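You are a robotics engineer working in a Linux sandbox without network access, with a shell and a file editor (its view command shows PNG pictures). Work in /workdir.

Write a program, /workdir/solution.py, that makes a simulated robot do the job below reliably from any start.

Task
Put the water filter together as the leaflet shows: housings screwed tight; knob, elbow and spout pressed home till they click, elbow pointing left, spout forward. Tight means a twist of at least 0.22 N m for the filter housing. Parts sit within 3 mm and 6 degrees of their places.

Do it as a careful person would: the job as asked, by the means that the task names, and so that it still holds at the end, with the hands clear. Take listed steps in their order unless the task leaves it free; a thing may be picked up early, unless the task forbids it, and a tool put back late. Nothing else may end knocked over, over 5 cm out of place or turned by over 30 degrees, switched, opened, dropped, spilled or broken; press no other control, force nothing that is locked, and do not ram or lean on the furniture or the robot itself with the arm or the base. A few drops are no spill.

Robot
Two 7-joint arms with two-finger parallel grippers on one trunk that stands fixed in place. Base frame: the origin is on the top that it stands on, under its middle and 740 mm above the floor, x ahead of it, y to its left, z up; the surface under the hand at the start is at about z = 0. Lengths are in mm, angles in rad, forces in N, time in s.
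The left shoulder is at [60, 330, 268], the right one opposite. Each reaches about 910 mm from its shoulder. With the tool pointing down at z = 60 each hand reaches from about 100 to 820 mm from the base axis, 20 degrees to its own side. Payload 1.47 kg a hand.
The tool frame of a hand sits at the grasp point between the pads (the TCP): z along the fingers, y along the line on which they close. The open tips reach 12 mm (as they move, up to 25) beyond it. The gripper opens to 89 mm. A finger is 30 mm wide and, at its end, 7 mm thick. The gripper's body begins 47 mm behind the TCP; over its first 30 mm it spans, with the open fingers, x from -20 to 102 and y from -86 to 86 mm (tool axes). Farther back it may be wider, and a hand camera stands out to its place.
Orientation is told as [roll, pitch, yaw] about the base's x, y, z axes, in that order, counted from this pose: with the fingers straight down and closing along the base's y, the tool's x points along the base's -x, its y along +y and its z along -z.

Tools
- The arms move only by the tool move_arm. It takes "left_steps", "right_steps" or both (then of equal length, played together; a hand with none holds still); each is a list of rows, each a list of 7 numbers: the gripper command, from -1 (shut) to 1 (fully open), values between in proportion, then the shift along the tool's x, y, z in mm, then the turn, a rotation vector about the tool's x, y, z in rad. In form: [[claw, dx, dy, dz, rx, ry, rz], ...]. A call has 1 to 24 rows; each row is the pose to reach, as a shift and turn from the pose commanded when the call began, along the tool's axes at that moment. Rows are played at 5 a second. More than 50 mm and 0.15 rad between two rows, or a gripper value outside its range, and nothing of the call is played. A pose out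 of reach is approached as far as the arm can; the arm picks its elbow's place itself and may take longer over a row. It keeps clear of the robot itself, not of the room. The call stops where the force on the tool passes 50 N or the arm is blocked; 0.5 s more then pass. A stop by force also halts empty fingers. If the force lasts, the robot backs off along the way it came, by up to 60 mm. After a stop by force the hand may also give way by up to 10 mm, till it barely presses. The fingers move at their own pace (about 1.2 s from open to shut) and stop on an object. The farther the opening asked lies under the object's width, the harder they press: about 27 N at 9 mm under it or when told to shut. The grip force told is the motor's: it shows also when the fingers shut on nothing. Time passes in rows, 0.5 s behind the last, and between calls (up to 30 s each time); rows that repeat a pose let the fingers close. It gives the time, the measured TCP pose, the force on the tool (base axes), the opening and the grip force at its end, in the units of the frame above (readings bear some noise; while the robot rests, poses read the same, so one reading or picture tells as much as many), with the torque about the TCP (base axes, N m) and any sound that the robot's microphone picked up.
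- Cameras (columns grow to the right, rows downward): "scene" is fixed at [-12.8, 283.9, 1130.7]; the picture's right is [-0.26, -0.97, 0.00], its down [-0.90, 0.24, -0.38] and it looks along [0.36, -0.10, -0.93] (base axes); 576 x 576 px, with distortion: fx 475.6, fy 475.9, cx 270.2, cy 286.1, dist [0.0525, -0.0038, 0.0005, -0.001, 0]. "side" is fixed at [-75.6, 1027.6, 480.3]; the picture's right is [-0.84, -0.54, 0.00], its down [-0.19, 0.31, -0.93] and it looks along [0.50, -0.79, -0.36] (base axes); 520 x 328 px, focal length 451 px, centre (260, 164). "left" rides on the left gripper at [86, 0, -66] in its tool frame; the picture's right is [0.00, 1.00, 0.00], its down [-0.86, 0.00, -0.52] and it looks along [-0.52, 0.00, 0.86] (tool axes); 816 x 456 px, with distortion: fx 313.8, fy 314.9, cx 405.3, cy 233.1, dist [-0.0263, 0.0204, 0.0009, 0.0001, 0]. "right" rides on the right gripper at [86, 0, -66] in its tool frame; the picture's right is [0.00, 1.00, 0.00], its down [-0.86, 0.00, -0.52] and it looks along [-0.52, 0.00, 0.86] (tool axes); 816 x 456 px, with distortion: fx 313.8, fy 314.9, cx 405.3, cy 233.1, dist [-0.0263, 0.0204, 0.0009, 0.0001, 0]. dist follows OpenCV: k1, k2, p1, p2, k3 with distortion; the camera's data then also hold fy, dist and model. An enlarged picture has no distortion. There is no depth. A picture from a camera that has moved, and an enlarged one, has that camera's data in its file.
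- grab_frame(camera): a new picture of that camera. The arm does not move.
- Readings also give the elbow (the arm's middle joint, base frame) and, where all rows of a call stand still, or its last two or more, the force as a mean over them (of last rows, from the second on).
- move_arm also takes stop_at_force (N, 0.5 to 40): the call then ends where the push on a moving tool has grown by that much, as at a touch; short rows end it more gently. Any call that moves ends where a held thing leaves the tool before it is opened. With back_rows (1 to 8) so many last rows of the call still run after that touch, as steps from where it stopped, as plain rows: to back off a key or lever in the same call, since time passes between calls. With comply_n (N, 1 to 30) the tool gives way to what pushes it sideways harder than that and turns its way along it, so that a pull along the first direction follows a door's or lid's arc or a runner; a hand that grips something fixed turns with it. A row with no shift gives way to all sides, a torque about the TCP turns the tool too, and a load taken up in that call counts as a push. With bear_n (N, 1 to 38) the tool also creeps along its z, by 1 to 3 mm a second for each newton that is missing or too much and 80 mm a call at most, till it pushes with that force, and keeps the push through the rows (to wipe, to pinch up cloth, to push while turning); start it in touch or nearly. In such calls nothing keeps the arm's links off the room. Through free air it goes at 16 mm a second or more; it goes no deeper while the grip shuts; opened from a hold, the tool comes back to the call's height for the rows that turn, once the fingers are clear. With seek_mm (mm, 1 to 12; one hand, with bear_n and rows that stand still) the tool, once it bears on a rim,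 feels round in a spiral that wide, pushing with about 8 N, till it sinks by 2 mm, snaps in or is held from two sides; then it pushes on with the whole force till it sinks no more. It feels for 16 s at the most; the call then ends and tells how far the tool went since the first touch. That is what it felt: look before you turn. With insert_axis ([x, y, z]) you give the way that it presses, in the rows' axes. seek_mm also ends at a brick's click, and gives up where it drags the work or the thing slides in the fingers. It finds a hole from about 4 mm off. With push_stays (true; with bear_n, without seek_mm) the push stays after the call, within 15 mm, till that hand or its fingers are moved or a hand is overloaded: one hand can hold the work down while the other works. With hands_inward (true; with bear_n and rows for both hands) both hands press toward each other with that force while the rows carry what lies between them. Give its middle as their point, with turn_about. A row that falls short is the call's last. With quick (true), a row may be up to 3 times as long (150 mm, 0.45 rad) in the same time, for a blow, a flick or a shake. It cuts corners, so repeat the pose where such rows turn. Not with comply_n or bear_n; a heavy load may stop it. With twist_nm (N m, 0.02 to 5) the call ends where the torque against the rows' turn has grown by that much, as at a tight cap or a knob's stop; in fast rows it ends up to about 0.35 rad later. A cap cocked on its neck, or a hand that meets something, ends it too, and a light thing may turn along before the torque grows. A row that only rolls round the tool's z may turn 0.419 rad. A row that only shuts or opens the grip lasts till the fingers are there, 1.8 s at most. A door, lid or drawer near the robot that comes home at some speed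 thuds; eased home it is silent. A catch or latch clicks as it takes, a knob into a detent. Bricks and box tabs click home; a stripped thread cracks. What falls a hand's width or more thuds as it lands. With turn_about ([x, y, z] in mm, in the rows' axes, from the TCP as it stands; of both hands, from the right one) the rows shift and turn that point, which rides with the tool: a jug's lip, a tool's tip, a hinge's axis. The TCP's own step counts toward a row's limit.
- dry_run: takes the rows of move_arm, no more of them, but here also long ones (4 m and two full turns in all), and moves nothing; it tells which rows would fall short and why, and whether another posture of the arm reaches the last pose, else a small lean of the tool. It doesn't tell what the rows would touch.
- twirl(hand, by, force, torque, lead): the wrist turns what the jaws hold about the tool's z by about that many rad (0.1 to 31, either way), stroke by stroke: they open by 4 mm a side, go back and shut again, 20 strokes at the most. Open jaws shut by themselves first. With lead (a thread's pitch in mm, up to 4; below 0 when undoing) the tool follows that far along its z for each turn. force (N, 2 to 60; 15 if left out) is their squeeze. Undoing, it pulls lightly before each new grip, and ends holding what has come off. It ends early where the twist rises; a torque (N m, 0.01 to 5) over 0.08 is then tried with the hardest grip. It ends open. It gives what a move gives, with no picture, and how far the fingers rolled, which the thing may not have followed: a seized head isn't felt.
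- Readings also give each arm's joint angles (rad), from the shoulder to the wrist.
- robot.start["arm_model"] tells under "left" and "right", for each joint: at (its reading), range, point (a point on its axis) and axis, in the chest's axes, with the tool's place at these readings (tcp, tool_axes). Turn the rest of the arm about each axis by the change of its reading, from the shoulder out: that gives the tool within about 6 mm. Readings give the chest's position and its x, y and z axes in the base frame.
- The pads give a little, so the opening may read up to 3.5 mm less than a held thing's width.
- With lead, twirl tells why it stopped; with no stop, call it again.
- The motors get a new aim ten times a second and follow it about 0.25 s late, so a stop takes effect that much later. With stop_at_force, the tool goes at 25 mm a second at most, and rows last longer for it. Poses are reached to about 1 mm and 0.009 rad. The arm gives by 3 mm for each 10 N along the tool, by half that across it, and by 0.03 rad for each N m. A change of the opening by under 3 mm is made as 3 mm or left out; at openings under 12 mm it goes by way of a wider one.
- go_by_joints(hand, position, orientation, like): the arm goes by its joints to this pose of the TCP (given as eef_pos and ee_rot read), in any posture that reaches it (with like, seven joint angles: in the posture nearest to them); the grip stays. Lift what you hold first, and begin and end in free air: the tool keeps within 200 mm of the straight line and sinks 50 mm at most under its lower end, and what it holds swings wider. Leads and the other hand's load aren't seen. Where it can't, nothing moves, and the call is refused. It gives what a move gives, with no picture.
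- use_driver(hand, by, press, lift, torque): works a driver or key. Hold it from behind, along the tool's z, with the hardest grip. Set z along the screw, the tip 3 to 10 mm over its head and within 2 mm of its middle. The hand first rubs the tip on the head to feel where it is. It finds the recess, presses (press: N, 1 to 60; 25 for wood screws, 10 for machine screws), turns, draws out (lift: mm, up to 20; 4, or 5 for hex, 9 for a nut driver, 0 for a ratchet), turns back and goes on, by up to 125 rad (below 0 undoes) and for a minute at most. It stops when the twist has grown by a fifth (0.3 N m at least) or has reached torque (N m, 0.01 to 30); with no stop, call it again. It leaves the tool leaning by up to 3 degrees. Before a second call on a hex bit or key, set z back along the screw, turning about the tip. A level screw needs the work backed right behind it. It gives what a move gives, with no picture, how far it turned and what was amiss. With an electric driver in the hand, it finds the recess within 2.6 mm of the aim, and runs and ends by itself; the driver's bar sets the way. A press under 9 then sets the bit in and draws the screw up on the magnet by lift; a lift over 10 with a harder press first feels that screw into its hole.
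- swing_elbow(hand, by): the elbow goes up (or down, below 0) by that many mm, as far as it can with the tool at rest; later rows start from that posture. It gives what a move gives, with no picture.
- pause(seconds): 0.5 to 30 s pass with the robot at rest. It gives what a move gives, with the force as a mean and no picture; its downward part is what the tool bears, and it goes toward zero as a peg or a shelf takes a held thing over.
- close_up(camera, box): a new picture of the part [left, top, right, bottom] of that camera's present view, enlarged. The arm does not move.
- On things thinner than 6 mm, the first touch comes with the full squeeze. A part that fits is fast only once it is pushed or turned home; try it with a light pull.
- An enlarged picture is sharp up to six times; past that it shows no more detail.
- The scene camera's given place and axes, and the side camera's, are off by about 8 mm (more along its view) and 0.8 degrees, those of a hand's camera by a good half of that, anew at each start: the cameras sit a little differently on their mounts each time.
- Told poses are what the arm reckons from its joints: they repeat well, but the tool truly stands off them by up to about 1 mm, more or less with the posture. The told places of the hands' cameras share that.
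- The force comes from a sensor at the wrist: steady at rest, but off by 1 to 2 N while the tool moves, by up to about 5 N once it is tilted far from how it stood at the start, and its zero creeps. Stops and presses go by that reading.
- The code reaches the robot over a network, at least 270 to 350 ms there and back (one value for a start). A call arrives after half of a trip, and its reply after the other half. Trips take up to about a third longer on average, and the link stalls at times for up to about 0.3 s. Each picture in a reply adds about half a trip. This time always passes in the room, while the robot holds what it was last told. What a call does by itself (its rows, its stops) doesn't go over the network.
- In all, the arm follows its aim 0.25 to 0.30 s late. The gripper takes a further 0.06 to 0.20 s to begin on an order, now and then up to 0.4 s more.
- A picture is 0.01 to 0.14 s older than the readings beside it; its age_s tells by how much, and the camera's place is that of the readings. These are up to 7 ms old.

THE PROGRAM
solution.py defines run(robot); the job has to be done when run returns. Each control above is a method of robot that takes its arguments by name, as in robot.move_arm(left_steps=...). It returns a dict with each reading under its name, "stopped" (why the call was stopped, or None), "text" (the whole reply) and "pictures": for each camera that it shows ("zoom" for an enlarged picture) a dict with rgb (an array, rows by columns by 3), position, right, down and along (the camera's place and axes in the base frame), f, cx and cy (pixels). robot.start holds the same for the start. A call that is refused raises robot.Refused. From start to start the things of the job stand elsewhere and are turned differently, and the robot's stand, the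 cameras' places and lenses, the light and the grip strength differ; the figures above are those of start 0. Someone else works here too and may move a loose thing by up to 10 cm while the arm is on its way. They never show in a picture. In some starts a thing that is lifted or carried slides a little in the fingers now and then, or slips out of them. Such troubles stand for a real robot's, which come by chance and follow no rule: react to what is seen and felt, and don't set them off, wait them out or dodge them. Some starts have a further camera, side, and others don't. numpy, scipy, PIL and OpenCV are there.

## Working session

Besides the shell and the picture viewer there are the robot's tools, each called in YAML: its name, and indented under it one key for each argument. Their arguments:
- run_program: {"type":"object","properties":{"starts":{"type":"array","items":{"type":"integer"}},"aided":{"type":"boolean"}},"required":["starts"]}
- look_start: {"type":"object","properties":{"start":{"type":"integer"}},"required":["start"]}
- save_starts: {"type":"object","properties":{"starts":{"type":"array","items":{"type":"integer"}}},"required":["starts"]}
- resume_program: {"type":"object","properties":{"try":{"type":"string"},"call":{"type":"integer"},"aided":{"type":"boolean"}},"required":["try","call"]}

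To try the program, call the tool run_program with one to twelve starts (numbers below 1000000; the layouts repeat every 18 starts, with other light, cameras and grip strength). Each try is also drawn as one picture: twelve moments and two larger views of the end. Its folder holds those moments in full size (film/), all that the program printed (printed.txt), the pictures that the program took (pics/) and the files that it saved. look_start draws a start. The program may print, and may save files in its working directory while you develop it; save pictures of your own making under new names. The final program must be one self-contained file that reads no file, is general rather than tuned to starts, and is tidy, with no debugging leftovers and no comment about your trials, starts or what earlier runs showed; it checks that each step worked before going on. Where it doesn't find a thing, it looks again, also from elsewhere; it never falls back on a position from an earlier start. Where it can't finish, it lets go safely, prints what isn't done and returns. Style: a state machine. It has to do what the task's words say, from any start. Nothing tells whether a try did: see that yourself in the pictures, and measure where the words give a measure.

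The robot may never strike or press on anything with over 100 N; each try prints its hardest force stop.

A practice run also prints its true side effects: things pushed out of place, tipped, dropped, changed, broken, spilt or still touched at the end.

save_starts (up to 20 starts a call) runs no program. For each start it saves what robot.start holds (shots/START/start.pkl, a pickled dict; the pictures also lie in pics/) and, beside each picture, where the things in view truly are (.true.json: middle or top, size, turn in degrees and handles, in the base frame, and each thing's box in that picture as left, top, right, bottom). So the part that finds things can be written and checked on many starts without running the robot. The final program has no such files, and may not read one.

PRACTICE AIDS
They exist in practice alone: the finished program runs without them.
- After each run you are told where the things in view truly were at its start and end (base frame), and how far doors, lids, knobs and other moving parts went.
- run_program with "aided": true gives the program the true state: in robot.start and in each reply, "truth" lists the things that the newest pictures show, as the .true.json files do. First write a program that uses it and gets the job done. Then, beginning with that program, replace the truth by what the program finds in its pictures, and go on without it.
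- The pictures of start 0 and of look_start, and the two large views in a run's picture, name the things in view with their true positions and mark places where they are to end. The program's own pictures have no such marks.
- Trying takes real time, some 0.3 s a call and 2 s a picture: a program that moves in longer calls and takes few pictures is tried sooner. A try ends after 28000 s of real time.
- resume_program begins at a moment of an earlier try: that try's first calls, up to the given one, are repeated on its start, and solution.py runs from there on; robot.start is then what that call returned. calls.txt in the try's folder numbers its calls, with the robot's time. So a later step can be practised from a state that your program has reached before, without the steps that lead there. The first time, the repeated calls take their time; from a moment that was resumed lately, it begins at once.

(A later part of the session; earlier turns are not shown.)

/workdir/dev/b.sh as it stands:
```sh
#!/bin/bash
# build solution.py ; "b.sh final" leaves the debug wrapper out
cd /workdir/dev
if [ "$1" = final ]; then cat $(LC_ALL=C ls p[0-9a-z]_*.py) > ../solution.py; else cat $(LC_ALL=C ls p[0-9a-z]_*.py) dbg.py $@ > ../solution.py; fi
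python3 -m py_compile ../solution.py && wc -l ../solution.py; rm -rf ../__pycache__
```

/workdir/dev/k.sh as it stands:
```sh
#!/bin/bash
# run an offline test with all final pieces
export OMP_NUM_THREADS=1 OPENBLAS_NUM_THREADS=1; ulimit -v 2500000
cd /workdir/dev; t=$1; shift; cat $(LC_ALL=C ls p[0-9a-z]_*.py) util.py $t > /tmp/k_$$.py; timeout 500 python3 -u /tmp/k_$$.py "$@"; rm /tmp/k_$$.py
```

```bash
cd /workdir/dev; cat p1_geom.py p4_solids.py p5_hand.py dbg.py util.py; cat t26.py t17.py x3.py
```

```text
import collections
import contextlib
import copy
import enum
import functools
import itertools
import re
from dataclasses import dataclass, field, replace

import cv2
import numpy as np
from scipy.spatial.transform import Rotation
from scipy.stats import qmc

# --------------------------------------------------------------------------------------
# Frames: 4 x 4 matrices, lengths in mm
# --------------------------------------------------------------------------------------

X, Y, Z = np.eye(3)


def frame(origin=(0, 0, 0), axes=np.eye(3)):
    pose = np.eye(4)
    pose[:3, :3], pose[:3, 3] = axes, origin
    return pose


def turn(axis, angle):
    return frame(axes=Rotation.from_rotvec(np.asarray(axis, float) * angle).as_matrix())


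def inverse(pose):
    return frame(-pose[:3, :3].T @ pose[:3, 3], pose[:3, :3].T)


def apply(pose, points):
    return np.asarray(points, float) @ pose[:3, :3].T + pose[:3, 3]


def raised(pose, height):
    return frame(Z * height) @ pose


def backed(tool, way):
    return tool @ frame(-way * Z)


def levelled(pose):
    return frame(pose[:3, 3] * (1, 1, 0)) @ turn(Z, np.arctan2(pose[1, 0], pose[0, 0]))


def all_round(count):
    return np.arange(count) * 2 * np.pi / count


def unit(vectors):
    return vectors / (np.linalg.norm(vectors, axis=-1, keepdims=True) + 1e-12)


def rotvec(pose):
    return Rotation.from_matrix(pose[:3, :3]).as_rotvec()


def distance(one, other):
    return float(np.linalg.norm(one[:3, 3] - other[:3, 3]))


def box_corners(low, high):
    return np.array(list(itertools.product(*zip(low, high))), float)


# --------------------------------------------------------------------------------------
# Solids: boxes and cylinders that take up room and hide what lies behind them
# --------------------------------------------------------------------------------------


@dataclass
class Solid:
    pose: np.ndarray
    half: np.ndarray
    is_round: bool = False
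    is_floor: bool = False      # a well-known surface that the fingers may come close to


def block(low, high, **manner):
    return Solid(frame(np.add(low, high) / 2), np.abs(np.subtract(high, low)) / 2, **manner)


def rod(radius, start, end):
    along = np.subtract(end, start)
    axes = Rotation.align_vectors([along], [Z])[0].as_matrix()
    half = np.array([radius, radius, np.linalg.norm(along) / 2])
    return Solid(frame(np.add(start, end) / 2, axes), half, is_round=True)


def post(radius, low, high, x=0.0, y=0.0):
    return block((x - radius, y - radius, low), (x + radius, y + radius, high), is_round=True)


def moved(pose, solids):
    return [replace(solid, pose=pose @ solid.pose) for solid in solids]


def off_axis(solids, pose):
    """The solids that don't stand right under or over a pose."""
    return [solid for solid in solids if np.linalg.norm((solid.pose - pose)[:2, 3]) > 3]


def skin(solids, step=12.0):
    """Points all over the solids' surfaces."""
    found = []
    for solid in solids:
        ticks = [np.linspace(-1, 1, int(np.ceil(2 * half / step)) + 1) for half in solid.half]
        grid = np.stack(np.meshgrid(*ticks), -1).reshape(-1, 3)
        grid = grid[np.abs(grid).max(1) == 1]
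        if solid.is_round:
            grid[:, :2] = unit(grid[:, :2]) * np.abs(grid[:, :2]).max(1, keepdims=True)
        found.append(apply(solid.pose, grid * solid.half))
    return np.concatenate(found)


class Solids:
    FLOOR_GAIN = 8.0            # a gap to a floor counts this many times

    def __init__(self, solids):
        self.back = np.array([inverse(solid.pose) for solid in solids])
        self.middle = np.array([solid.pose[:3, 3] for solid in solids])
        self.half = np.array([solid.half for solid in solids])[:, None]
        self.size = np.linalg.norm(self.half[:, 0], axis=1)
        self.is_round = np.array([solid.is_round for solid in solids])[:, None]
        self.gain = np.array([self.FLOOR_GAIN if solid.is_floor else 1.0 for solid in solids])[:, None]

    def _local(self, points, which=slice(None)):
        back = self.back[which]
        return np.atleast_2d(points) @ back[:, :3, :3].transpose(0, 2, 1) + back[:, None, :3, 3]

    def _gaps(self, points, which=slice(None)):
        local = np.abs(self._local(points, which))
        radial = np.hypot(local[..., :1], local[..., 1:2])
        across = np.where(self.is_round[which, None], radial * (1, 0), local[..., :2])
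        out = np.concatenate([across, local[..., 2:]], -1) - self.half[which]
        return np.linalg.norm(np.maximum(out, 0), axis=-1) + np.minimum(out.max(-1), 0)

    def gap(self, points, radii=0.0, enough=40.0):
        """The least distance from balls round the points to any solid, up to enough."""
        middle = points.mean(0)
        size = np.max(np.linalg.norm(points - middle, axis=1) + radii)
        near = self._gaps(middle)[:, 0] < size + enough
        return float(np.min((self._gaps(points, near) - radii) * self.gain[near], initial=enough))

    def hides(self, eye, points):
        """Which of the points have a solid between them and the eye."""
        rays = points + 2.5 * unit(eye - points) - eye
        to_middle = self.middle - eye
        reach = np.sqrt(np.maximum(np.sum(to_middle ** 2, 1) - self.size ** 2, 0))
        ray_index, index = np.nonzero((unit(rays) @ to_middle.T > reach) | (reach == 0))
        start, half = self._local(eye)[index, 0].T, self.half[index, 0].T
        ray = np.einsum("nij,nj->in", self.back[index, :3, :3], rays[ray_index]) + 1e-9
        one, other = (-half - start) / ray, (half - start) / ray
        enter, leave = np.minimum(one, other).max(0), np.maximum(one, other).min(0)
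        a, b = ray[0] ** 2 + ray[1] ** 2, ray[0] * start[0] + ray[1] * start[1]
        root = np.sqrt(np.maximum(b * b - a * (start[0] ** 2 + start[1] ** 2 - half[0] ** 2), 0))
        enter = np.where(self.is_round[index, 0], np.maximum(enter, (-b - root) / a), enter)
        leave = np.where(self.is_round[index, 0], np.minimum(leave, (-b + root) / a), leave)
        return np.bincount(ray_index[np.maximum(enter, 0) < np.minimum(leave, 1)], minlength=len(points)) > 0


def self_hidden(shape, solids):
    """The shape without the edges that its own solids hide."""
    cover = Solids([replace(solid, half=solid.half - 0.7) for solid in solids])

    def merged(features, eye):
        columns = [np.concatenate(column) for column in zip(*(feature(eye) for feature in features))]
        seen = ~cover.hides(eye, columns[0])
        return [column[seen] for column in columns]

    return [(colour, functools.partial(merged, [feature for its, feature in shape if its == colour]))
            for colour in dict(shape)]

# --------------------------------------------------------------------------------------
# The hand, in the tool's frame
# --------------------------------------------------------------------------------------

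FULL_OPENING = 89.0
DOWN = frame(axes=np.diag([-1.0, 1.0, -1.0]))
CAMERA_MOUNT = frame((86.5, 0, -66.8), Rotation.from_matrix(
    [[0, -0.8562, -0.5167], [1, 0, 0], [0, -0.5167, 0.8562]]).as_matrix())
CAMERA_SLANT = np.arcsin(0.5167)


def tip_reach(opening):
    """How far the fingertips stand beyond the TCP: the fingers swing on links of 55 mm."""
    return np.sqrt(55 ** 2 - (opening / 2 - 8.9) ** 2) - 30


def finger_solids(opening):
    inner, tip = opening / 2, tip_reach(opening)
    steps = ((0, 7, tip - 12, tip), (0, 14, tip - 38, tip - 12), (3, 25, tip - 50, tip - 38),
             (3, 33, tip - 62, tip - 50), (3, max(42, 53 - inner), -100, tip - 62))
    return [block((-16, side * (inner + near), back), (16, side * (inner + far), front))
            for side in (1, -1) for near, far, back, front in steps]


HAND_BODY = [
    block((-23, -52, -77), (23, 52, -47)), block((-38, -52, -150), (38, 52, -77)),
    post(42, -260, -150), block((-58, -16, -120), (-34, 16, -82)), block((-12, -56, -174), (12, -38, -153)),
    block((73, -13, -99), (110, 13, -67)), rod(13, (36, 0, -122), (82, 0, -90)),
]


@functools.lru_cache(None)
def finger_skin(opening):
    return skin(finger_solids(opening), 11)


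@functools.lru_cache(None)
def hand_skin(opening):
    return np.r_[finger_skin(opening), skin(HAND_BODY, 22)]


def finger_outline(opening):
    """The edges of the wide open fingers against the room, as the hand's camera sees them."""
    tip = tip_reach(opening)
    edges = (((-14.85, 0, -35), (-14.85, 0, -10), -X), ((-9, 0, -1.25), (8, 0, -1.25), Z),
             ((16, 6.8, -19), (16, 6.8, -8), Y), ((8, 13.7, -37), (8, 13.7, -18), Y),
             ((14, 2.6, -0.5), (14, 5.6, -0.5), Z))
    shift = np.array([0, opening / 2, tip])
    return [("dark", line((start + shift) * mirror, (end + shift) * mirror, outward * mirror, step=0.6))
            for mirror in ((1, 1, 1), (1, -1, 1)) for start, end, outward in edges]


def fit_mount(views, opening):
    """Where the camera really sits on the hand, from how it sees the open fingers."""
    for view in views:
        view.place(CAMERA_MOUNT)
        view.covers.clear()
    outline = moved_shape(inverse(CAMERA_MOUNT), finger_outline(opening))
    found = fit(outline, CAMERA_MOUNT, [10, 10, 10, 0.02, 0.02, 0.02], views, grain=0.08)
    return replace(found, pose=CAMERA_MOUNT @ inverse(found.pose) @ CAMERA_MOUNT)


# ===== DEBUG =====
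import pickle,time,sys,traceback,warnings; warnings.filterwarnings('ignore','Gimbal')
np.set_printoptions(precision=1,suppress=True,linewidth=200)
DBG=dict(n=0,job=None,t0=time.process_time(),truth={},w0=time.time())
T_MAX=2300; W_MAX=80*60
class Watchdog(BaseException): pass
_print=print; _log=open('log.txt','w')
def print(*a,**k):
    k.pop('flush',None); _print(*a,file=_log,flush=True,**k)
    if a and isinstance(a[0],str) and not a[0].startswith((' ','[')) and not EXP: _print('%s#%d'%(DBG['job'].steps[0].kind.name[:4] if DBG['job'] and DBG['job'].steps else '',DBG['job'].robot.k if DBG['job'] else 0),*[str(x)[:90] for x in a])
import io,base64,zlib,os
os.makedirs('ck',exist_ok=True)
def _names():
    N={k:v for k,v in globals().items() if isinstance(v,Kind)}
    N.update({'c'+k:v for k,v in CARTRIDGES.items()}); N.update({'step%d'%i:v for i,v in enumerate(STEPS)})
    return N
class _P(pickle.Pickler):
    def persistent_id(s,o):
        if isinstance(o,Spy): return 'robot'
        if isinstance(o,Kind) or any(o is g for g in STEPS):
            for k,v in _names().items():
                if v is o: return k
            return 'asm:'+','.join(str(i) for i,q in enumerate(STEPS) if q not in DBG['job'].steps)
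        if isinstance(o,View): return 'none'
        if isinstance(o,np.ndarray) and o.ndim==3 and o.dtype==np.uint8: return 'img%d,%d'%o.shape[:2]
class _U(pickle.Unpickler):
    def find_class(s,m,n): return globals()[n] if n in globals() and isinstance(globals()[n],type) and not m.startswith(('numpy','builtins')) else super().find_class(m,n)
    def persistent_load(s,k):
        if k=='robot': return s.robot
        if k=='none': return None
        if k.startswith('img'): return np.zeros((*map(int,k[3:].split(',')),3),np.uint8)
        if k.startswith('asm'):
            if not hasattr(s,'asm'): s.asm=functools.reduce(with_part,[STEPS[int(i)] for i in k[4:].split(',') if i] if ':' in k else STEPS[:int(k[3:])],BASE)
            return s.asm
        return _names()[k]
import types
_m=types.ModuleType('solmod'); sys.modules['solmod']=_m
for _k,_v in list(globals().items()):
    if isinstance(_v,type) and _v.__module__==__name__: _v.__module__='solmod'; setattr(_m,_k,_v)
def _save(job,st):
    try:
        b=io.BytesIO(); _P(b).dump((job,st.name)); open('ck/%d_%s.pkl'%(job.robot.k,st.name),'wb').write(zlib.compress(b.getvalue()))
    except Exception as e: print('     ck failed',e)
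def _load(data,robot):
    u=_U(io.BytesIO(zlib.decompress(data))); u.robot=robot; return u.load()
def _overlay(v,items):
    im=np.ascontiguousarray(v.rgb[:,:,::-1]).copy()
    for shape,pose in items:
        for e in edges_of(shape,pose,[v],np.eye(3)):
            off,con=e.nearest(1.)
            for p,o,c,s in zip(e.pixels,off,con,e.scale):
                cv2.circle(im,tuple(int(x) for x in p*16),16,(0,255,0) if c>.5 and abs(o)<max(1.1,.5*s) else (0,0,255),-1,cv2.LINE_AA,4)
    return im
def _ps(p): return '%s %s'%(p[:3,3],np.degrees(Rotation.from_matrix(p[:3,:3]).as_euler('xyz')))
def _vd(v): return dict(jpg=cv2.imencode('.jpg',v.rgb,[cv2.IMWRITE_JPEG_QUALITY,97,cv2.IMWRITE_JPEG_SAMPLING_FACTOR,cv2.IMWRITE_JPEG_SAMPLING_FACTOR_444])[1],pose=v.pose,f=v.focal[0],fy=v.focal[1],cx=v.centre[0],cy=v.centre[1],dist=v.lens,covers=[dict(c.__dict__) for c in v.covers])
_fit=fit
def fit(shape,start,spread,views,*a,**k):
    r=_fit(shape,start,spread,views,*a,**k)
    who=sys._getframe(1).f_code.co_name
    if who=='fit_middle': who=sys._getframe(2).f_code.co_name
    if k.get('grain',.3)<.35 and not DBG.get('quiet'):
        DBG['n']+=1; n=DBG['n']; d=inverse(start)@r.pose
        print('     fit %d %s m%.2f n%d moved %s %s -> %s'%(n,who,r.merit,r.count,r.pose[:3,3]-start[:3,3],np.degrees(start[:3,:3]@rotvec(d)),_ps(r.pose)))
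        if who!='fit_mount':
            pickle.dump(dict(views=[_vd(v) for v in views],start=start,spread=spread,pose=r.pose,tool=DBG['job'].arm.pose,opening=DBG['job'].arm.opening),open('ck/f%03d.pk'%n,'wb'))
            cv2.imwrite('f%03d.jpg'%n,_overlay(views[-1],[(shape,r.pose)]),[cv2.IMWRITE_JPEG_QUALITY,85])
    return r
_survey=Room.survey
def _s(self,views,parts,step):
    DBG['s']=DBG.get('s',0)+1
    pickle.dump([_vd(v) for v in views],open('survey%d.pkl'%DBG['s'],'wb'))
    import fcntl; lk=open('/tmp/survey_lock%d'%(os.getpid()%3),'w'); fcntl.flock(lk,fcntl.LOCK_EX)
    before=list(self.things); _survey(self,views,parts,step); lk.close()
    print('     survey',DBG['s'],len(views),'views')
    for t in self.things:
        if t in before: continue
        q=_near(t); print('     found %s %s %s %s'%(t.kind.name,_ps(t.pose),t.is_sure,q.replace('true','T')))
Room.survey=_s
_fc=Room.find_closely
def _f(self,part,views,step):
    DBG['n']+=1; n=DBG['n']; pickle.dump(dict(views=[_vd(v) for v in views],start=part.pose,kind=part.kind.name),open('ck/f%03d.pk'%n,'wb'))
    r=_fc(self,part,views,step); t=self.things[-1] if r else part
    print('     closely',n,part.kind.name,r,_ps(part.pose),'->',_ps(t.pose),_near(t))
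    cv2.imwrite('f%03d.jpg'%n,np.hstack([_overlay(v.behind(self.covers(without=[t])),[(t.kind.shape,t.pose)])[:456] for v in views]))
    return r
Room.find_closely=_f
def _near(t):
    c=[(np.linalg.norm(t.middle-q['centre']),q) for q in DBG['truth'].values() if q['name'].endswith(t.kind.name)]
    if not c: return ''
    q=min(c,key=lambda x:x[0])[1]
    return 'true %s y%s t%s d%s'%(np.array(q['centre']),q.get('yaw'),q.get('tilt'),t.middle-q['centre'])
_fa=Job.find_again
def _f2(self,thing,*a,**k):
    try: _fa(self,thing,*a,**k)
    finally:
        if thing.kind in PARTS and DBG['truth']: print('       ',_near(thing))
Job.find_again=_f2
class Spy:
    def __init__(s,r): s.r=r; s.start=r.start; s.Refused=r.Refused; s.note(r.start); s.k=0
    def note(s,rep):
        for q in rep.get('truth') or []:
            if 'centre' in q:
                for key in [k for k in DBG['truth'] if k[0]==q['name'] and (np.linalg.norm(np.subtract(k[1],q['centre']))<12 or not re.search('seal|housing',k[0]))]: del DBG['truth'][key]
                DBG['truth'][q['name'],tuple(q['centre'])]=q
    def __getattr__(s,name):
        f=getattr(s.r,name)
        def g(**k):
            s.k+=1
            try: rep=f(**k)
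            except s.Refused as e:
                s.k-=1; print('     REFUSED',name,np.round(k.get('position',0)),str(e)[:160]); raise
            s.note(rep)
            heard=re.findall(r'heard: (.*)',rep['text'])
            J=DBG['job']; h=J.arm.name if J else 'left'
            man={a:b for a,b in k.items() if a in('stop_at_force','bear_n','twist_nm','seek_mm')}
            if name=='move_arm' and (man or sys._getframe(3).f_code.co_name=='tighten' or rep['stopped']) or heard or rep.get('stopped'):
                print('     #%d %s %s at %s op %.1f F%s T%s %s %s'%(s.k,name,man,np.array(rep[h+'_eef_pos']),rep[h+'_opening'],np.array(rep[h+'_wrist_force']),np.round(rep[h+'_torque'],2).tolist(),(rep['stopped'] or '')[:70],heard or ''),end='')
                if J and J.held is not None and J.host is not None and J.place is not None and J.part.kind in HOLDERS:
                    T=frame(rep[h+'_eef_pos'],Rotation.from_euler('xyz',rep[h+'_ee_rot']).as_matrix())@DOWN
                    print(' tip',apply(inverse(J.host.pose@J.place)@T@J.held,-14*Z),end='')
                print()
            return rep
        return g
for _s_ in State:
    def _w(st):
        name='on_'+st.name.lower()
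        if not hasattr(Job,name): return
        f=getattr(Job,name)
        def g(self):
            DBG['job']=self
            print('[%d t%.0f cpu%.0f] %s %s %s'%(self.robot.k,self.arm.readings['t'],time.process_time()-DBG['t0'],st.name,self.arm.name,self.steps[0].kind.name if self.steps else ''),flush=True)
            if self.arm.readings['t']>DBG.get('t_end',T_MAX) or time.time()-DBG['w0']>W_MAX: raise Watchdog()
            _save(self,st); r=f(self)
            if st is State.CARRY: print('     to',self.host.kind.name,_ps(self.host.pose@self.place))
            if r is State.APPROACH: print('     chose',self.arm.name,self.part.kind.name,_ps(self.part.pose),'grip cost',self.grip.cost,'rise',self.grip.way_out(self.part.kind).round())
            return r
        setattr(Job,name,g)
    _w(_s_)
CK=None; EXP=None
def run(robot):
    try: _run(robot)
    except Watchdog: print('WATCHDOG')
    import resource; print('     rss',resource.getrusage(0).ru_maxrss//1000)
def _run(robot):
    spy=Spy(robot)
    if CK is None: return Job(spy).run()
    spy.k=CK[0]; job,st=_load(base64.b64decode(CK[1]),spy); DBG['job']=job
    job.arm.readings.update({k:v for k,v in robot.start.items() if k!='pictures'})
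    for a in job.arms: a.aim=a.pose
    if EXP: return EXP(job)
    job.run(State[st])
def snap(job,name,around=None):
    v=job.arm.look(around); cv2.imwrite('%s.jpg'%name,v.rgb[:,:,::-1]); return v
def show(job,tag=''):
    a=job.arm; print(tag,'at',a.pose[:3,3],'op',a.opening,'gf',a.read('gripper_force'),'F',a.read('wrist_force'),'T',a.read('torque').round(2).tolist(),job.sounds)
import pickle,glob,json,sys,os,time
np.set_printoptions(precision=2,suppress=True,linewidth=170)
CA_=Rotation.from_matrix(np.array([[0,1,0],[-.8562,0,-.5167],[-.5167,0,.8562]]).T).as_matrix()
def mount_(m): return frame([86.5,0,-66.8],CA_)@frame(m[:3],Rotation.from_rotvec(m[3:]).as_matrix())
MR=np.array([-0.71,-0.6,-6.1,-5.8e-3,-.85e-3,2.44e-3]); ML=np.array([-4.4,3.7,3.0,4.6e-3,-6e-3,-.7e-3])
def oldview(f,m):
    d=pickle.load(open(f,'rb')); v=View(d['pic'],frame(*d['pose'])@mount_(m)); v.d=d; return v
def overlay(v,items,scale=1):
    im=np.ascontiguousarray(cv2.resize(v.rgb,None,fx=scale,fy=scale)[:,:,::-1])
    for shape,pose in items:
        for e in edges_of(shape,pose,[v],np.eye(3)):
            off,con=e.nearest(1.)
            for p,o,c,s in zip(e.pixels,off,con,e.scale):
                cv2.circle(im,tuple(int(x) for x in ((p+.5)*scale-.5)*16),16,(0,255,0) if c>.5 and abs(o)<max(1.1,.5*s) else (0,0,255),-1,cv2.LINE_AA,4)
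    return im
def sheet(ims,cols,w,out='/workdir/pics/a.png'):
    ims=[cv2.resize(i,(w,int(i.shape[0]*w/i.shape[1])),interpolation=cv2.INTER_AREA) for i in ims]
    H=max(i.shape[0] for i in ims); ims=[cv2.copyMakeBorder(i,0,H-i.shape[0],0,0,0) for i in ims]
    while len(ims)%cols: ims.append(ims[0]*0)
    cv2.imwrite(out,np.vstack([np.hstack(ims[i:i+cols]) for i in range(0,len(ims),cols)]))
RUNS={int(f.split('start')[1].split('/')[0]):f for f in sorted(glob.glob('/workdir/runs/01[56]_start*/survey.pkl'))}
def truth(s):
    th={}
    for f in sorted(glob.glob(f'/workdir/shots/{s%18}/pics/*.true.json')):
        for t in json.load(open(f))['things']:
            if 'size' in t: th[(t['name'],tuple(t['centre']))]=t
    return list(th.values())
def mview(d,pose):
    v=View(dict(d),pose); v.d=d; return v
def residuals(shape,pose,views,reach=1.,names=None):
    for i,(c,f) in enumerate(shape):
        E=edges_of([(c,f)],pose,views,np.eye(3))
        if not E: print(i,c,'none'); continue
        o,k=(np.concatenate(x) for x in zip(*[(lambda r:(r[0]/e.scale,r[1]))(e.nearest(reach)) for e in E]))
        g=k>.5
        print(i,c,len(o),'found %.2f'%g.mean(),'off %.2f +- %.2f'%(np.median(o[g]),1.48*np.median(abs(o[g]-np.median(o[g])))) if g.any() else '')
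def survey(s):
    M=pickle.load(open('/workdir/dev/mounts.pkl','rb')); V=[]
    for d in pickle.load(open(RUNS[s],'rb')):
        if d['zoom']: continue
        v=mview(d,d['pose']@M[s,d['hand']]); v.covers=[Solids(moved(d['pose'],finger_solids(d['opening'])))]; V.append(v)
    return V
def view9(f,h='right'):
    M=pickle.load(open('/workdir/dev/mounts.pkl','rb')); d=pickle.load(open(f,'rb')); v=View(d['pic'],frame(*d['pose'])@M[9,h]); v.d=d; v.tool=frame(*d['pose'])
    v.covers=[Solids(moved(v.tool,finger_solids(d.get('opening') or 89)))]; return v
def pp(r): return '%s rot %s sup %.2f n %d'%(r.pose[:3,3],np.degrees(Rotation.from_matrix(r.pose[:3,:3]).as_euler('xyz')),r.support,r.count)
def tune(make,par,jobs,steps=(1.,.5,.25),sig=.2):
    def score(p,refit=True):
        sh=make(*p); s=0
        for j in jobs:
            r=fit(sh,j[1],j[2],[j[0]],grain=.35)
            E=edges_of(sh,r.pose,[j[0]],np.eye(3)); o,k=(np.concatenate(x) for x in zip(*[(lambda r:(r[0]/e.scale,r[1]))(e.nearest(1.)) for e in E]))
            s+=np.mean(np.clip(k,0,1)*np.exp(-(o/sig)**2))
        return s/len(jobs)
    par=list(par); best=score(par)
    for st in steps:
        for i in range(len(par)):
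            for sg in (1,-1):
                while True:
                    q=list(par); q[i]+=sg*st; s=score(q)
                    if s>best+1e-3: best,par=s,q
                    else: break
    print(par,best); return par
class Fake: Refused=KeyError
def ck(run,name):
    import io,zlib
    src=open('/workdir/dev/dbg.py').read(); exec(src[src.index('def _names'):src.index('import types')],globals())
    u=_U(io.BytesIO(zlib.decompress(open(glob.glob(f'/workdir/runs/{run}/ck/{name}*')[0],'rb').read()))); u.robot=Fake()
    return u.load()[0]
def views_of(f):
    V=[]
    for d in pickle.load(open(f,'rb')) if isinstance(f,str) else f:
        if 'jpg' in d: d['rgb']=cv2.imdecode(d['jpg'],1)
        v=View(d,d['pose'])
        for c in d['covers']: s=Solids.__new__(Solids); s.__dict__.update(c); v.covers.append(s)
        V.append(v)
    return V
def fitdata(run,n):
    d=pickle.load(open(f'/workdir/runs/{run}/ck/f{n:03d}.pk','rb')); d['views']=views_of(d['views']); return d
from scipy.optimize import least_squares
def fits(run):
    st=None;out=[]
    for l in open(f'/workdir/runs/{run}/log.txt'):
        if l.startswith('['): w=l.split(); st=(w[3],w[4],w[5] if len(w)>5 else '',int(w[0][1:]))
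        m=re.match(r'\s+fit (\d+) (\w+) m(\S+)',l)
        if m: out.append((int(m[1]),m[2],float(m[3]),*st))
    return out
def tune2(make,par,jobs,steps=(1.,.5,.25),sig=.35,names=None):
    def one(sh,j):
        E=edges_of(sh,j[1],j[0],np.eye(3))
        if not E: return 0
        o,k=(np.concatenate(x) for x in zip(*[(lambda r:(r[0]/e.scale,r[1]))(e.nearest(1.)) for e in E]))
        return np.mean(np.clip(k,0,1)*np.exp(-(o/sig)**2))
    def refit(sh):
        for j in jobs: j[1]=fit(sh,j[3],j[2],j[0],grain=.35).pose
    def score(p): sh=make(*p); return np.mean([one(sh,j) for j in jobs])
    par=list(par); jobs=[[*j,j[1]] for j in jobs]
    for st in steps:
        refit(make(*par)); best=score(par); print(np.round(par,2),'%.3f'%best)
        for i in range(len(par)):
            for sg in (1,-1):
                while True:
                    q=list(par); q[i]+=sg*st; s=score(q)
                    if s>best+5e-4: best,par=s,q
                    else: break
    refit(make(*par)); print(np.round(par,2),'%.3f'%score(par)); sh=make(*par)
    R=[fit(sh,j[1],(4,4,5,.03,.03,.0),j[0]) for j in jobs]
    print(' merit',[round(r.merit,2) for r in R]); print(' dz',[round(r.pose[2,3]-j[3][2,3],1) for r,j in zip(R,jobs)])
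    return par
def jobs_for(word,z_of,runs=('023_start0','023_start5'),states=('APPROACH','VERIFY')):
    J=[]
    for run in runs:
        F=fits(run)
        for i,f in enumerate(F):
            if f[5]==word and f[3] in states and f[1]=='find_again' and f[2]>.25 and (i+1==len(F) or F[i+1][6]!=f[6]):
                d=fitdata(run,f[0]); P=d['pose'].copy(); z=z_of(P)
                if z is None: continue
                if P[2,2]>.9: P=raised(levelled(P),z)
                else:
                    mid=apply(P,(0,0,52)); P=frame((*mid[:2],z))@turn(Z,np.arctan2(P[1,2],P[0,2]))@turn(Y,np.pi/2)@frame((0,0,-52))
                J.append([d['views'],P,(8,8,.6,.004,.004,.03*(P[2,2]<.9))])
    return J
for run in sys.argv[1:]:
    f=sorted(glob.glob(f'/workdir/runs/{run}/ck/*_CHOOSE.pkl'),key=lambda f:int(os.path.basename(f).split('_')[0]))[0]
    J=ck(run,os.path.basename(f)); J.park=lambda a:None; t0=time.time(); print('==',run,end=' ')
    for t in J.room.all(HOUSING):
        if t.pose[2,2]<-.9: t.pose=t.pose@frame(105*Z)@turn(Y,np.pi)
    while J.steps:
        try: J.on_choose()
        except Setback as e: print('\n   !!',e,[t.middle.round() for t in J.room.all(J.step.kind)]); J.next_step(); continue
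        m,_=J.rate_pick(J.arm,J.grip,J.part,J.room.solids(without=[J.part])); d='%s %s c%.0f %.0f/'%(J.part.kind.name[:4],J.arm.name[0],J.grip.cost,m+J.grip.cost)
        for ch in J.destinations(J.part,J.arm):
            r=J.best_destination(J.arm,J.grip,J.part,ch)
            if r[0]>-np.inf: break
        print(d+'%.0f'%(r[0]+J.grip.cost),end='; ')
        if r[3] is not J.step:
            J.part.pose=r[2].pose@r[1]; print('REST',J.part.pose[:3,3].round(),J.part.pose[2,2].round(),end='; '); J.setbacks+=1
            if J.setbacks<3: continue
        elif J.part.kind is HOUSING and not J.grip.is_straight: J.part.pose=raised(J.seat,7); continue
        J.room.things.remove(J.part); J.next_step()
    print('%.0fs'%(time.time()-t0))
import resource
def newroom():
    return Room([post(70,0,330,60,y) for y in (330,-330)]+[post(60,z-60,z+60,x,y) for x,y,z in ((-13,284,1130),)])
for s in map(int,sys.argv[1:]):
    V=survey(s) if s in RUNS else None
    if not V: continue
    R=newroom(); t=time.process_time(); R.survey(V,[g.kind for g in STEPS],STEPS[0])
    T=truth(s); out=[]
    for th in R.things:
        c=[(np.linalg.norm(th.middle-q['centre'])) for q in T if q['name'].endswith(th.kind.name)]
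        out.append('%s%s:%s'%(th.kind.name[:4],'' if th.is_sure else '?','%.0f'%min(c) if c else '-'))
    print(s,len(V),'t%.0f'%(time.process_time()-t),'rss',resource.getrusage(0).ru_maxrss//1000,' '.join(out))
# drops and spout practice
S=int(os.getcwd().split('start')[-1].split('/')[0]) if 'start' in os.getcwd() else 0
print('     cwd',os.getcwd(),S)
rng=np.random.default_rng(S)
# (step index, drops, repeats)
SCHED={2:[(11,0,3),(0,3,0),(4,9,0)],3:[(1,3,0),(10,3,0),(7,9,0)],4:[(11,3,1),(5,2,0),(0,9,0)],5:[(11,0,3),(7,3,0),(6,9,0)],
       6:[(10,4,0),(11,9,0)],7:[(0,4,0),(1,9,0)],8:[(7,9,0)],9:[(4,3,0),(5,3,0),(6,9,0)]}[(S//18-2)%8+2]
T_MAX=1000
DROPS={STEPS[i]:d for i,d,r in SCHED}; REP={STEPS[i]:r for i,d,r in SCHED}
_mr=Job.on_inspect
def _m(self):
    if not DBG.get('init'):
        DBG['init']=1; first=[STEPS[i] for i,_,_ in SCHED]
        self.steps=first+[q for q in STEPS if q not in first]
        if self.shift is None: self.shift=0*X
    return _mr(self)
Job.on_inspect=_m
_tr=Job.travel
def _t(self,arm,goal):
    if sys._getframe(1).f_code.co_name=='carry' and self.goal is self.step and DROPS.get(self.step,0)>0:
        DROPS[self.step]-=1; f=rng.choice([0,0,.3,.6,.9])
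        if f:
            c=inverse(arm.pose)@goal; P=arm.pose@frame(c[:3,3]*f)@turn(rotvec(c),f)
            with contextlib.suppress(NoWay): _tr(self,arm,raised(P,20))
        print('DROP',f,(arm.pose@self.held)[:3,3].round()); arm.set_opening(self.grip.width+12); arm.set_opening(0)
        self.setbacks=0; self.failures.clear(); raise Setback('dropped')
    return _tr(self,arm,goal)
Job.travel=_t
_ins=Job.insert
def _i(self,h):
    _ins(self,h)
    if self.goal is self.step and REP.get(self.step,0)>0:
        REP[self.step]-=1; print('IN; again'); self.go(raised(self.arm.aim,20),step=4); self.go(frame(rng.uniform(-25,25,3)*(1,1,0)+50*Z)@self.arm.aim)
        self.misfits=0; raise Again()
Job.insert=_i
class Again(Exception): pass
_op=Job.on_press
def _o(self):
    try: return _op(self)
    except Again: return State.CARRY
Job.on_press=_o
_os=Job.on_screw
def _o2(self):
    self.insert(9); self.lower(raised(self.arm.aim,-8),4,1.2); self.let_go(); self.go(raised(self.arm.aim,35)); print('HOUSING SET'); return self.next_step()
Job.on_screw=_o2
```

```bash
cd /workdir/dev; (./k.sh t26.py 024_start19 024_start20 024_start21 024_start22 024_start24 024_start25 024_start28 024_start29 024_start30 024_start31 024_start32 024_start33 > /tmp/t26.txt 2>&1 &) ; ./k.sh t17.py 0 1 2 3 4 5 6 7 8 9 10 11 12 13 14 15 16 17 > /tmp/t17.txt 2>&1; cat /tmp/t17.txt; cat /tmp/t26.txt
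```

```text
0 8 t27 rss 234 wall:- leaf:13 base:2 tray:2 tray:4 seal:3 seal:2 seal:2 hous?:1 hous:0 hous:1 sedi:2 mine:2 knob?:4 carb:1 spou:1 hold:- hold:- elbo:1
1 8 t32 rss 236 wall:- leaf:13 base:2 tray:684 tray:3 seal:1 seal:2 seal:2 hous?:4 hous:1 hous:1 sedi:2 mine:1 knob?:1 carb:1 spou:1 hold:- hold:- elbo?:2
2 8 t28 rss 240 wall:- leaf:- base:1 tray:4 tray:1 seal:1 seal:1 seal:2 hous?:3 hous:1 hous:1 sedi:1 mine:1 knob?:1 carb:2 spou:2 hold:- hold:- elbo:1
3 8 t27 rss 240 wall:- leaf:13 base:2 tray:5 tray:3 seal:3 seal:2 seal:3 hous:2 hous?:3 hous:1 sedi:1 mine:2 knob?:3 carb:3 spou:2 hold:- hold:- elbo:1
5 8 t40 rss 240 wall:- leaf:12 base:1 tray:2 tray:617 seal:1 seal:1 seal:2 hous?:3 hous:3 hous:3 sedi:1 mine:1 knob?:4 carb:2 spou:2 hold:- hold:- elbo?:269
6 8 t25 rss 242 wall:- leaf:12 base:1 tray:2 tray:4 seal:2 seal:1 seal:2 hous?:2 hous:3 hous:2 sedi:1 mine:2 knob?:4 carb:2 spou:3 hold:- hold:- elbo:2
7 8 t25 rss 243 wall:- leaf:12 base:1 tray:2 tray:4 seal:2 seal:2 seal:3 hous:1 hous?:2 hous:1 sedi:1 mine:1 knob?:2 carb:1 spou:3 hold:- hold:- elbo:1
8 8 t41 rss 243 wall:- leaf:12 base:2 tray:5 tray:2 seal:3 seal:3 seal:3 hous:1 hous:2 hous:1 sedi:2 mine:3 knob?:1 carb:3 spou:6 hold:- hold:- elbo:1
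9 8 t26 rss 243 wall:- leaf:12 base:1 tray:2 tray:4 seal:3 seal:2 seal:1 hous:2 hous:1 hous:1 sedi:1 mine:1 knob?:1 carb:2 spou:3 hold:- hold:- elbo:1
10 8 t28 rss 243 wall:- leaf:13 base:1 tray:2 tray:625 seal:2 seal:2 seal:1 hous:2 hous:2 hous?:2 sedi:1 mine:1 knob?:10 carb:2 spou:1 hold:- hold:- elbo:1
11 8 t44 rss 243 wall:- leaf:12 base:1 tray:3 tray:609 seal:3 seal:2 seal:2 hous:3 hous:3 hous?:5 sedi:2 mine:3 knob?:3 carb:3 spou:3 hold:- hold:- elbo?:3
13 8 t24 rss 243 wall:- leaf:12 base:1 tray:1 tray:4 seal:1 seal:1 seal:2 hous?:2 hous:2 hous:3 sedi:1 mine:1 knob?:1 carb:1 spou:2 hold:- hold:- elbo:2
15 8 t25 rss 243 wall:- leaf:12 base:1 tray:595 tray:1 seal:1 seal:1 seal:2 hous:2 hous:3 hous?:3 sedi:1 mine:2 knob?:3 carb:2 spou:1 hold:- hold:- elbo:1
16 8 t25 rss 243 wall:- leaf:- base:2 tray:1 tray:4 seal:2 seal:1 seal:1 hous?:2 hous:2 hous:2 sedi:1 mine:0 knob?:2 carb:1 spou:3 hold:- hold:- elbo:1
17 8 t26 rss 243 wall:- leaf:12 base:2 tray:1 tray:4 seal:2 seal:2 seal:3 hous?:3 hous:2 hous:1 sedi:2 mine:2 knob?:2 carb:1 spou:3 hold:- hold:- elbo:1
== 024_start19 knob r c3 14/33; seal r c6 31/32; seal r c6 30/33; seal r c6 25/32; sedi r c3 34/32; carb r c0 32/32; mine r c0 34/34; hous r c3 32/33; hous r c0 24/24; hous r c3 32/32; hous r c0 26/27; hous r c3 14/32; hous r c0 26/28; elbo r c0 22/34; REST [ 247. -674.   21.] 1.0; elbo r c6 15/27; spou r c0 33/22; 36s
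== 024_start20 knob r c2 29/33; seal r c6 31/33; seal r c6 31/33; seal r c6 31/31; sedi r c0 34/34; carb r c0 34/33; mine r c0 34/32; hous r c0 32/33; hous r c0 32/27; hous r c14 18/24; hous r c0 26/25; elbo r c0 21/21; spou r c0 33/21; 32s
== 024_start21 knob r c3 32/34; seal l c6 34/31; seal l c6 34/33; seal l c6 27/33; sedi l c0 34/31; carb r c0 29/32; mine l c0 33/33; hous r c0 34/31; hous r c0 30/27; hous r c6 19/12; hous l c0 26/28; elbo r c2 22/24; spou r c0 34/20; 28s
== 024_start22 knob r c12 14/32; seal l c6 34/33; seal l c6 34/30; seal l c9 32/28; sedi l c0 34/34; carb r c0 25/33; mine l c0 33/28; hous r c0 33/33; hous r c3 32/33; hous r c0 26/27; hous r c20 31/34; REST [ 406. -308.   32.] 0.0; hous r c8 20/29; hous r c0 26/25; elbo r c0 21/17; spou r c0 34/22; 33s
== 024_start24 knob r c3 33/34; seal r c6 31/33; seal r c6 31/34; seal r c6 31/32; sedi r c0 34/33; carb r c0 33/32; mine r c0 34/33; hous r c0 32/33; hous r c0 32/27; hous r c8 34/28; hous r c0 26/26; elbo r c0 23/9; spou r c0 33/22; 28s
== 024_start25 knob r c12 28/33; seal l c6 34/33; seal l c6 34/33; seal l c6 32/31; sedi l c0 34/33; carb l c3 31/33; mine l c0 32/33; hous r c0 32/31; hous r c3 32/32; hous l c0 26/27; hous l c6 21/13; hous l c0 26/24; elbo r c2 19/28; spou l c9 20/14; 31s
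== 024_start28 knob r c0 31/33; seal r c6 31/31; seal r c6 31/31; seal r c6 30/33; sedi r c3 34/32; carb r c0 33/31; mine r c0 34/34; hous r c3 32/31; hous r c0 17/13; hous r c3 32/32; hous r c0 25/26; hous r c8 26/31; hous r c0 26/28; elbo r c0 22/34; REST [ 248. -624.   20.] 1.0; elbo r c6 20/14; spou r c0 33/22; 37s
== 024_start29 knob r c2 13/33; seal r c6 31/33; seal r c6 31/33; seal r c6 30/29; sedi r c0 34/34; carb r c3 33/33; mine r c0 34/33; hous r c0 32/31; hous r c3 31/33; hous r c0 26/27; hous r c12 7/23; hous r c0 26/17; elbo r c0 18/19; spou r c2 33/10; 33s
== 024_start30 knob r c5 21/33; seal l c6 34/33; seal l c6 34/33; seal l c9 33/33; sedi l c0 34/33; carb l c6 32/33; mine l c0 32/33; hous r c0 32/31; hous r c3 32/32; hous l c0 26/27; hous r c20 32/34; REST [ 350. -198.   32.] 0.0; hous r c12 33/9; hous l c0 26/28; elbo r c2 19/28; spou r c2 33/18; 34s
== 024_start31 knob r c2 32/34; seal r c6 31/33; seal r c6 31/33; seal r c6 30/33; sedi r c0 34/34; carb r c0 33/32; mine r c0 33/32; hous r c0 32/33; hous r c0 32/27; hous r c3 27/31; hous r c0 26/25; elbo r c0 23/9; spou r c0 33/22; 30s
== 024_start32 knob r c7 16/31; seal l c6 34/33; seal l c6 34/33; seal l c9 33/33; sedi l c0 34/34; carb l c6 32/33; mine l c0 32/33; hous r c0 34/32; hous r c3 34/32; hous l c0 26/27; hous r c3 31/32; hous l c0 25/26; elbo r c0 18/7; spou r c0 33/22; 30s
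== 024_start33 knob r c0 30/33; seal r c6 31/33; seal r c6 31/33; seal r c6 31/33; sedi r c0 34/34; carb r c0 34/32; mine r c0 34/33; hous r c0 32/31; hous r c0 32/27; hous r c10 14/31; hous r c0 26/26; elbo r c0 23/9; spou r c0 33/22; 26s
```

```bash
cd /workdir/dev; rm -rf bak2; mkdir bak2; cp p[0-9a-z]_*.py dbg.py bak2/; ./b.sh
```

```text
2264 ../solution.py
```

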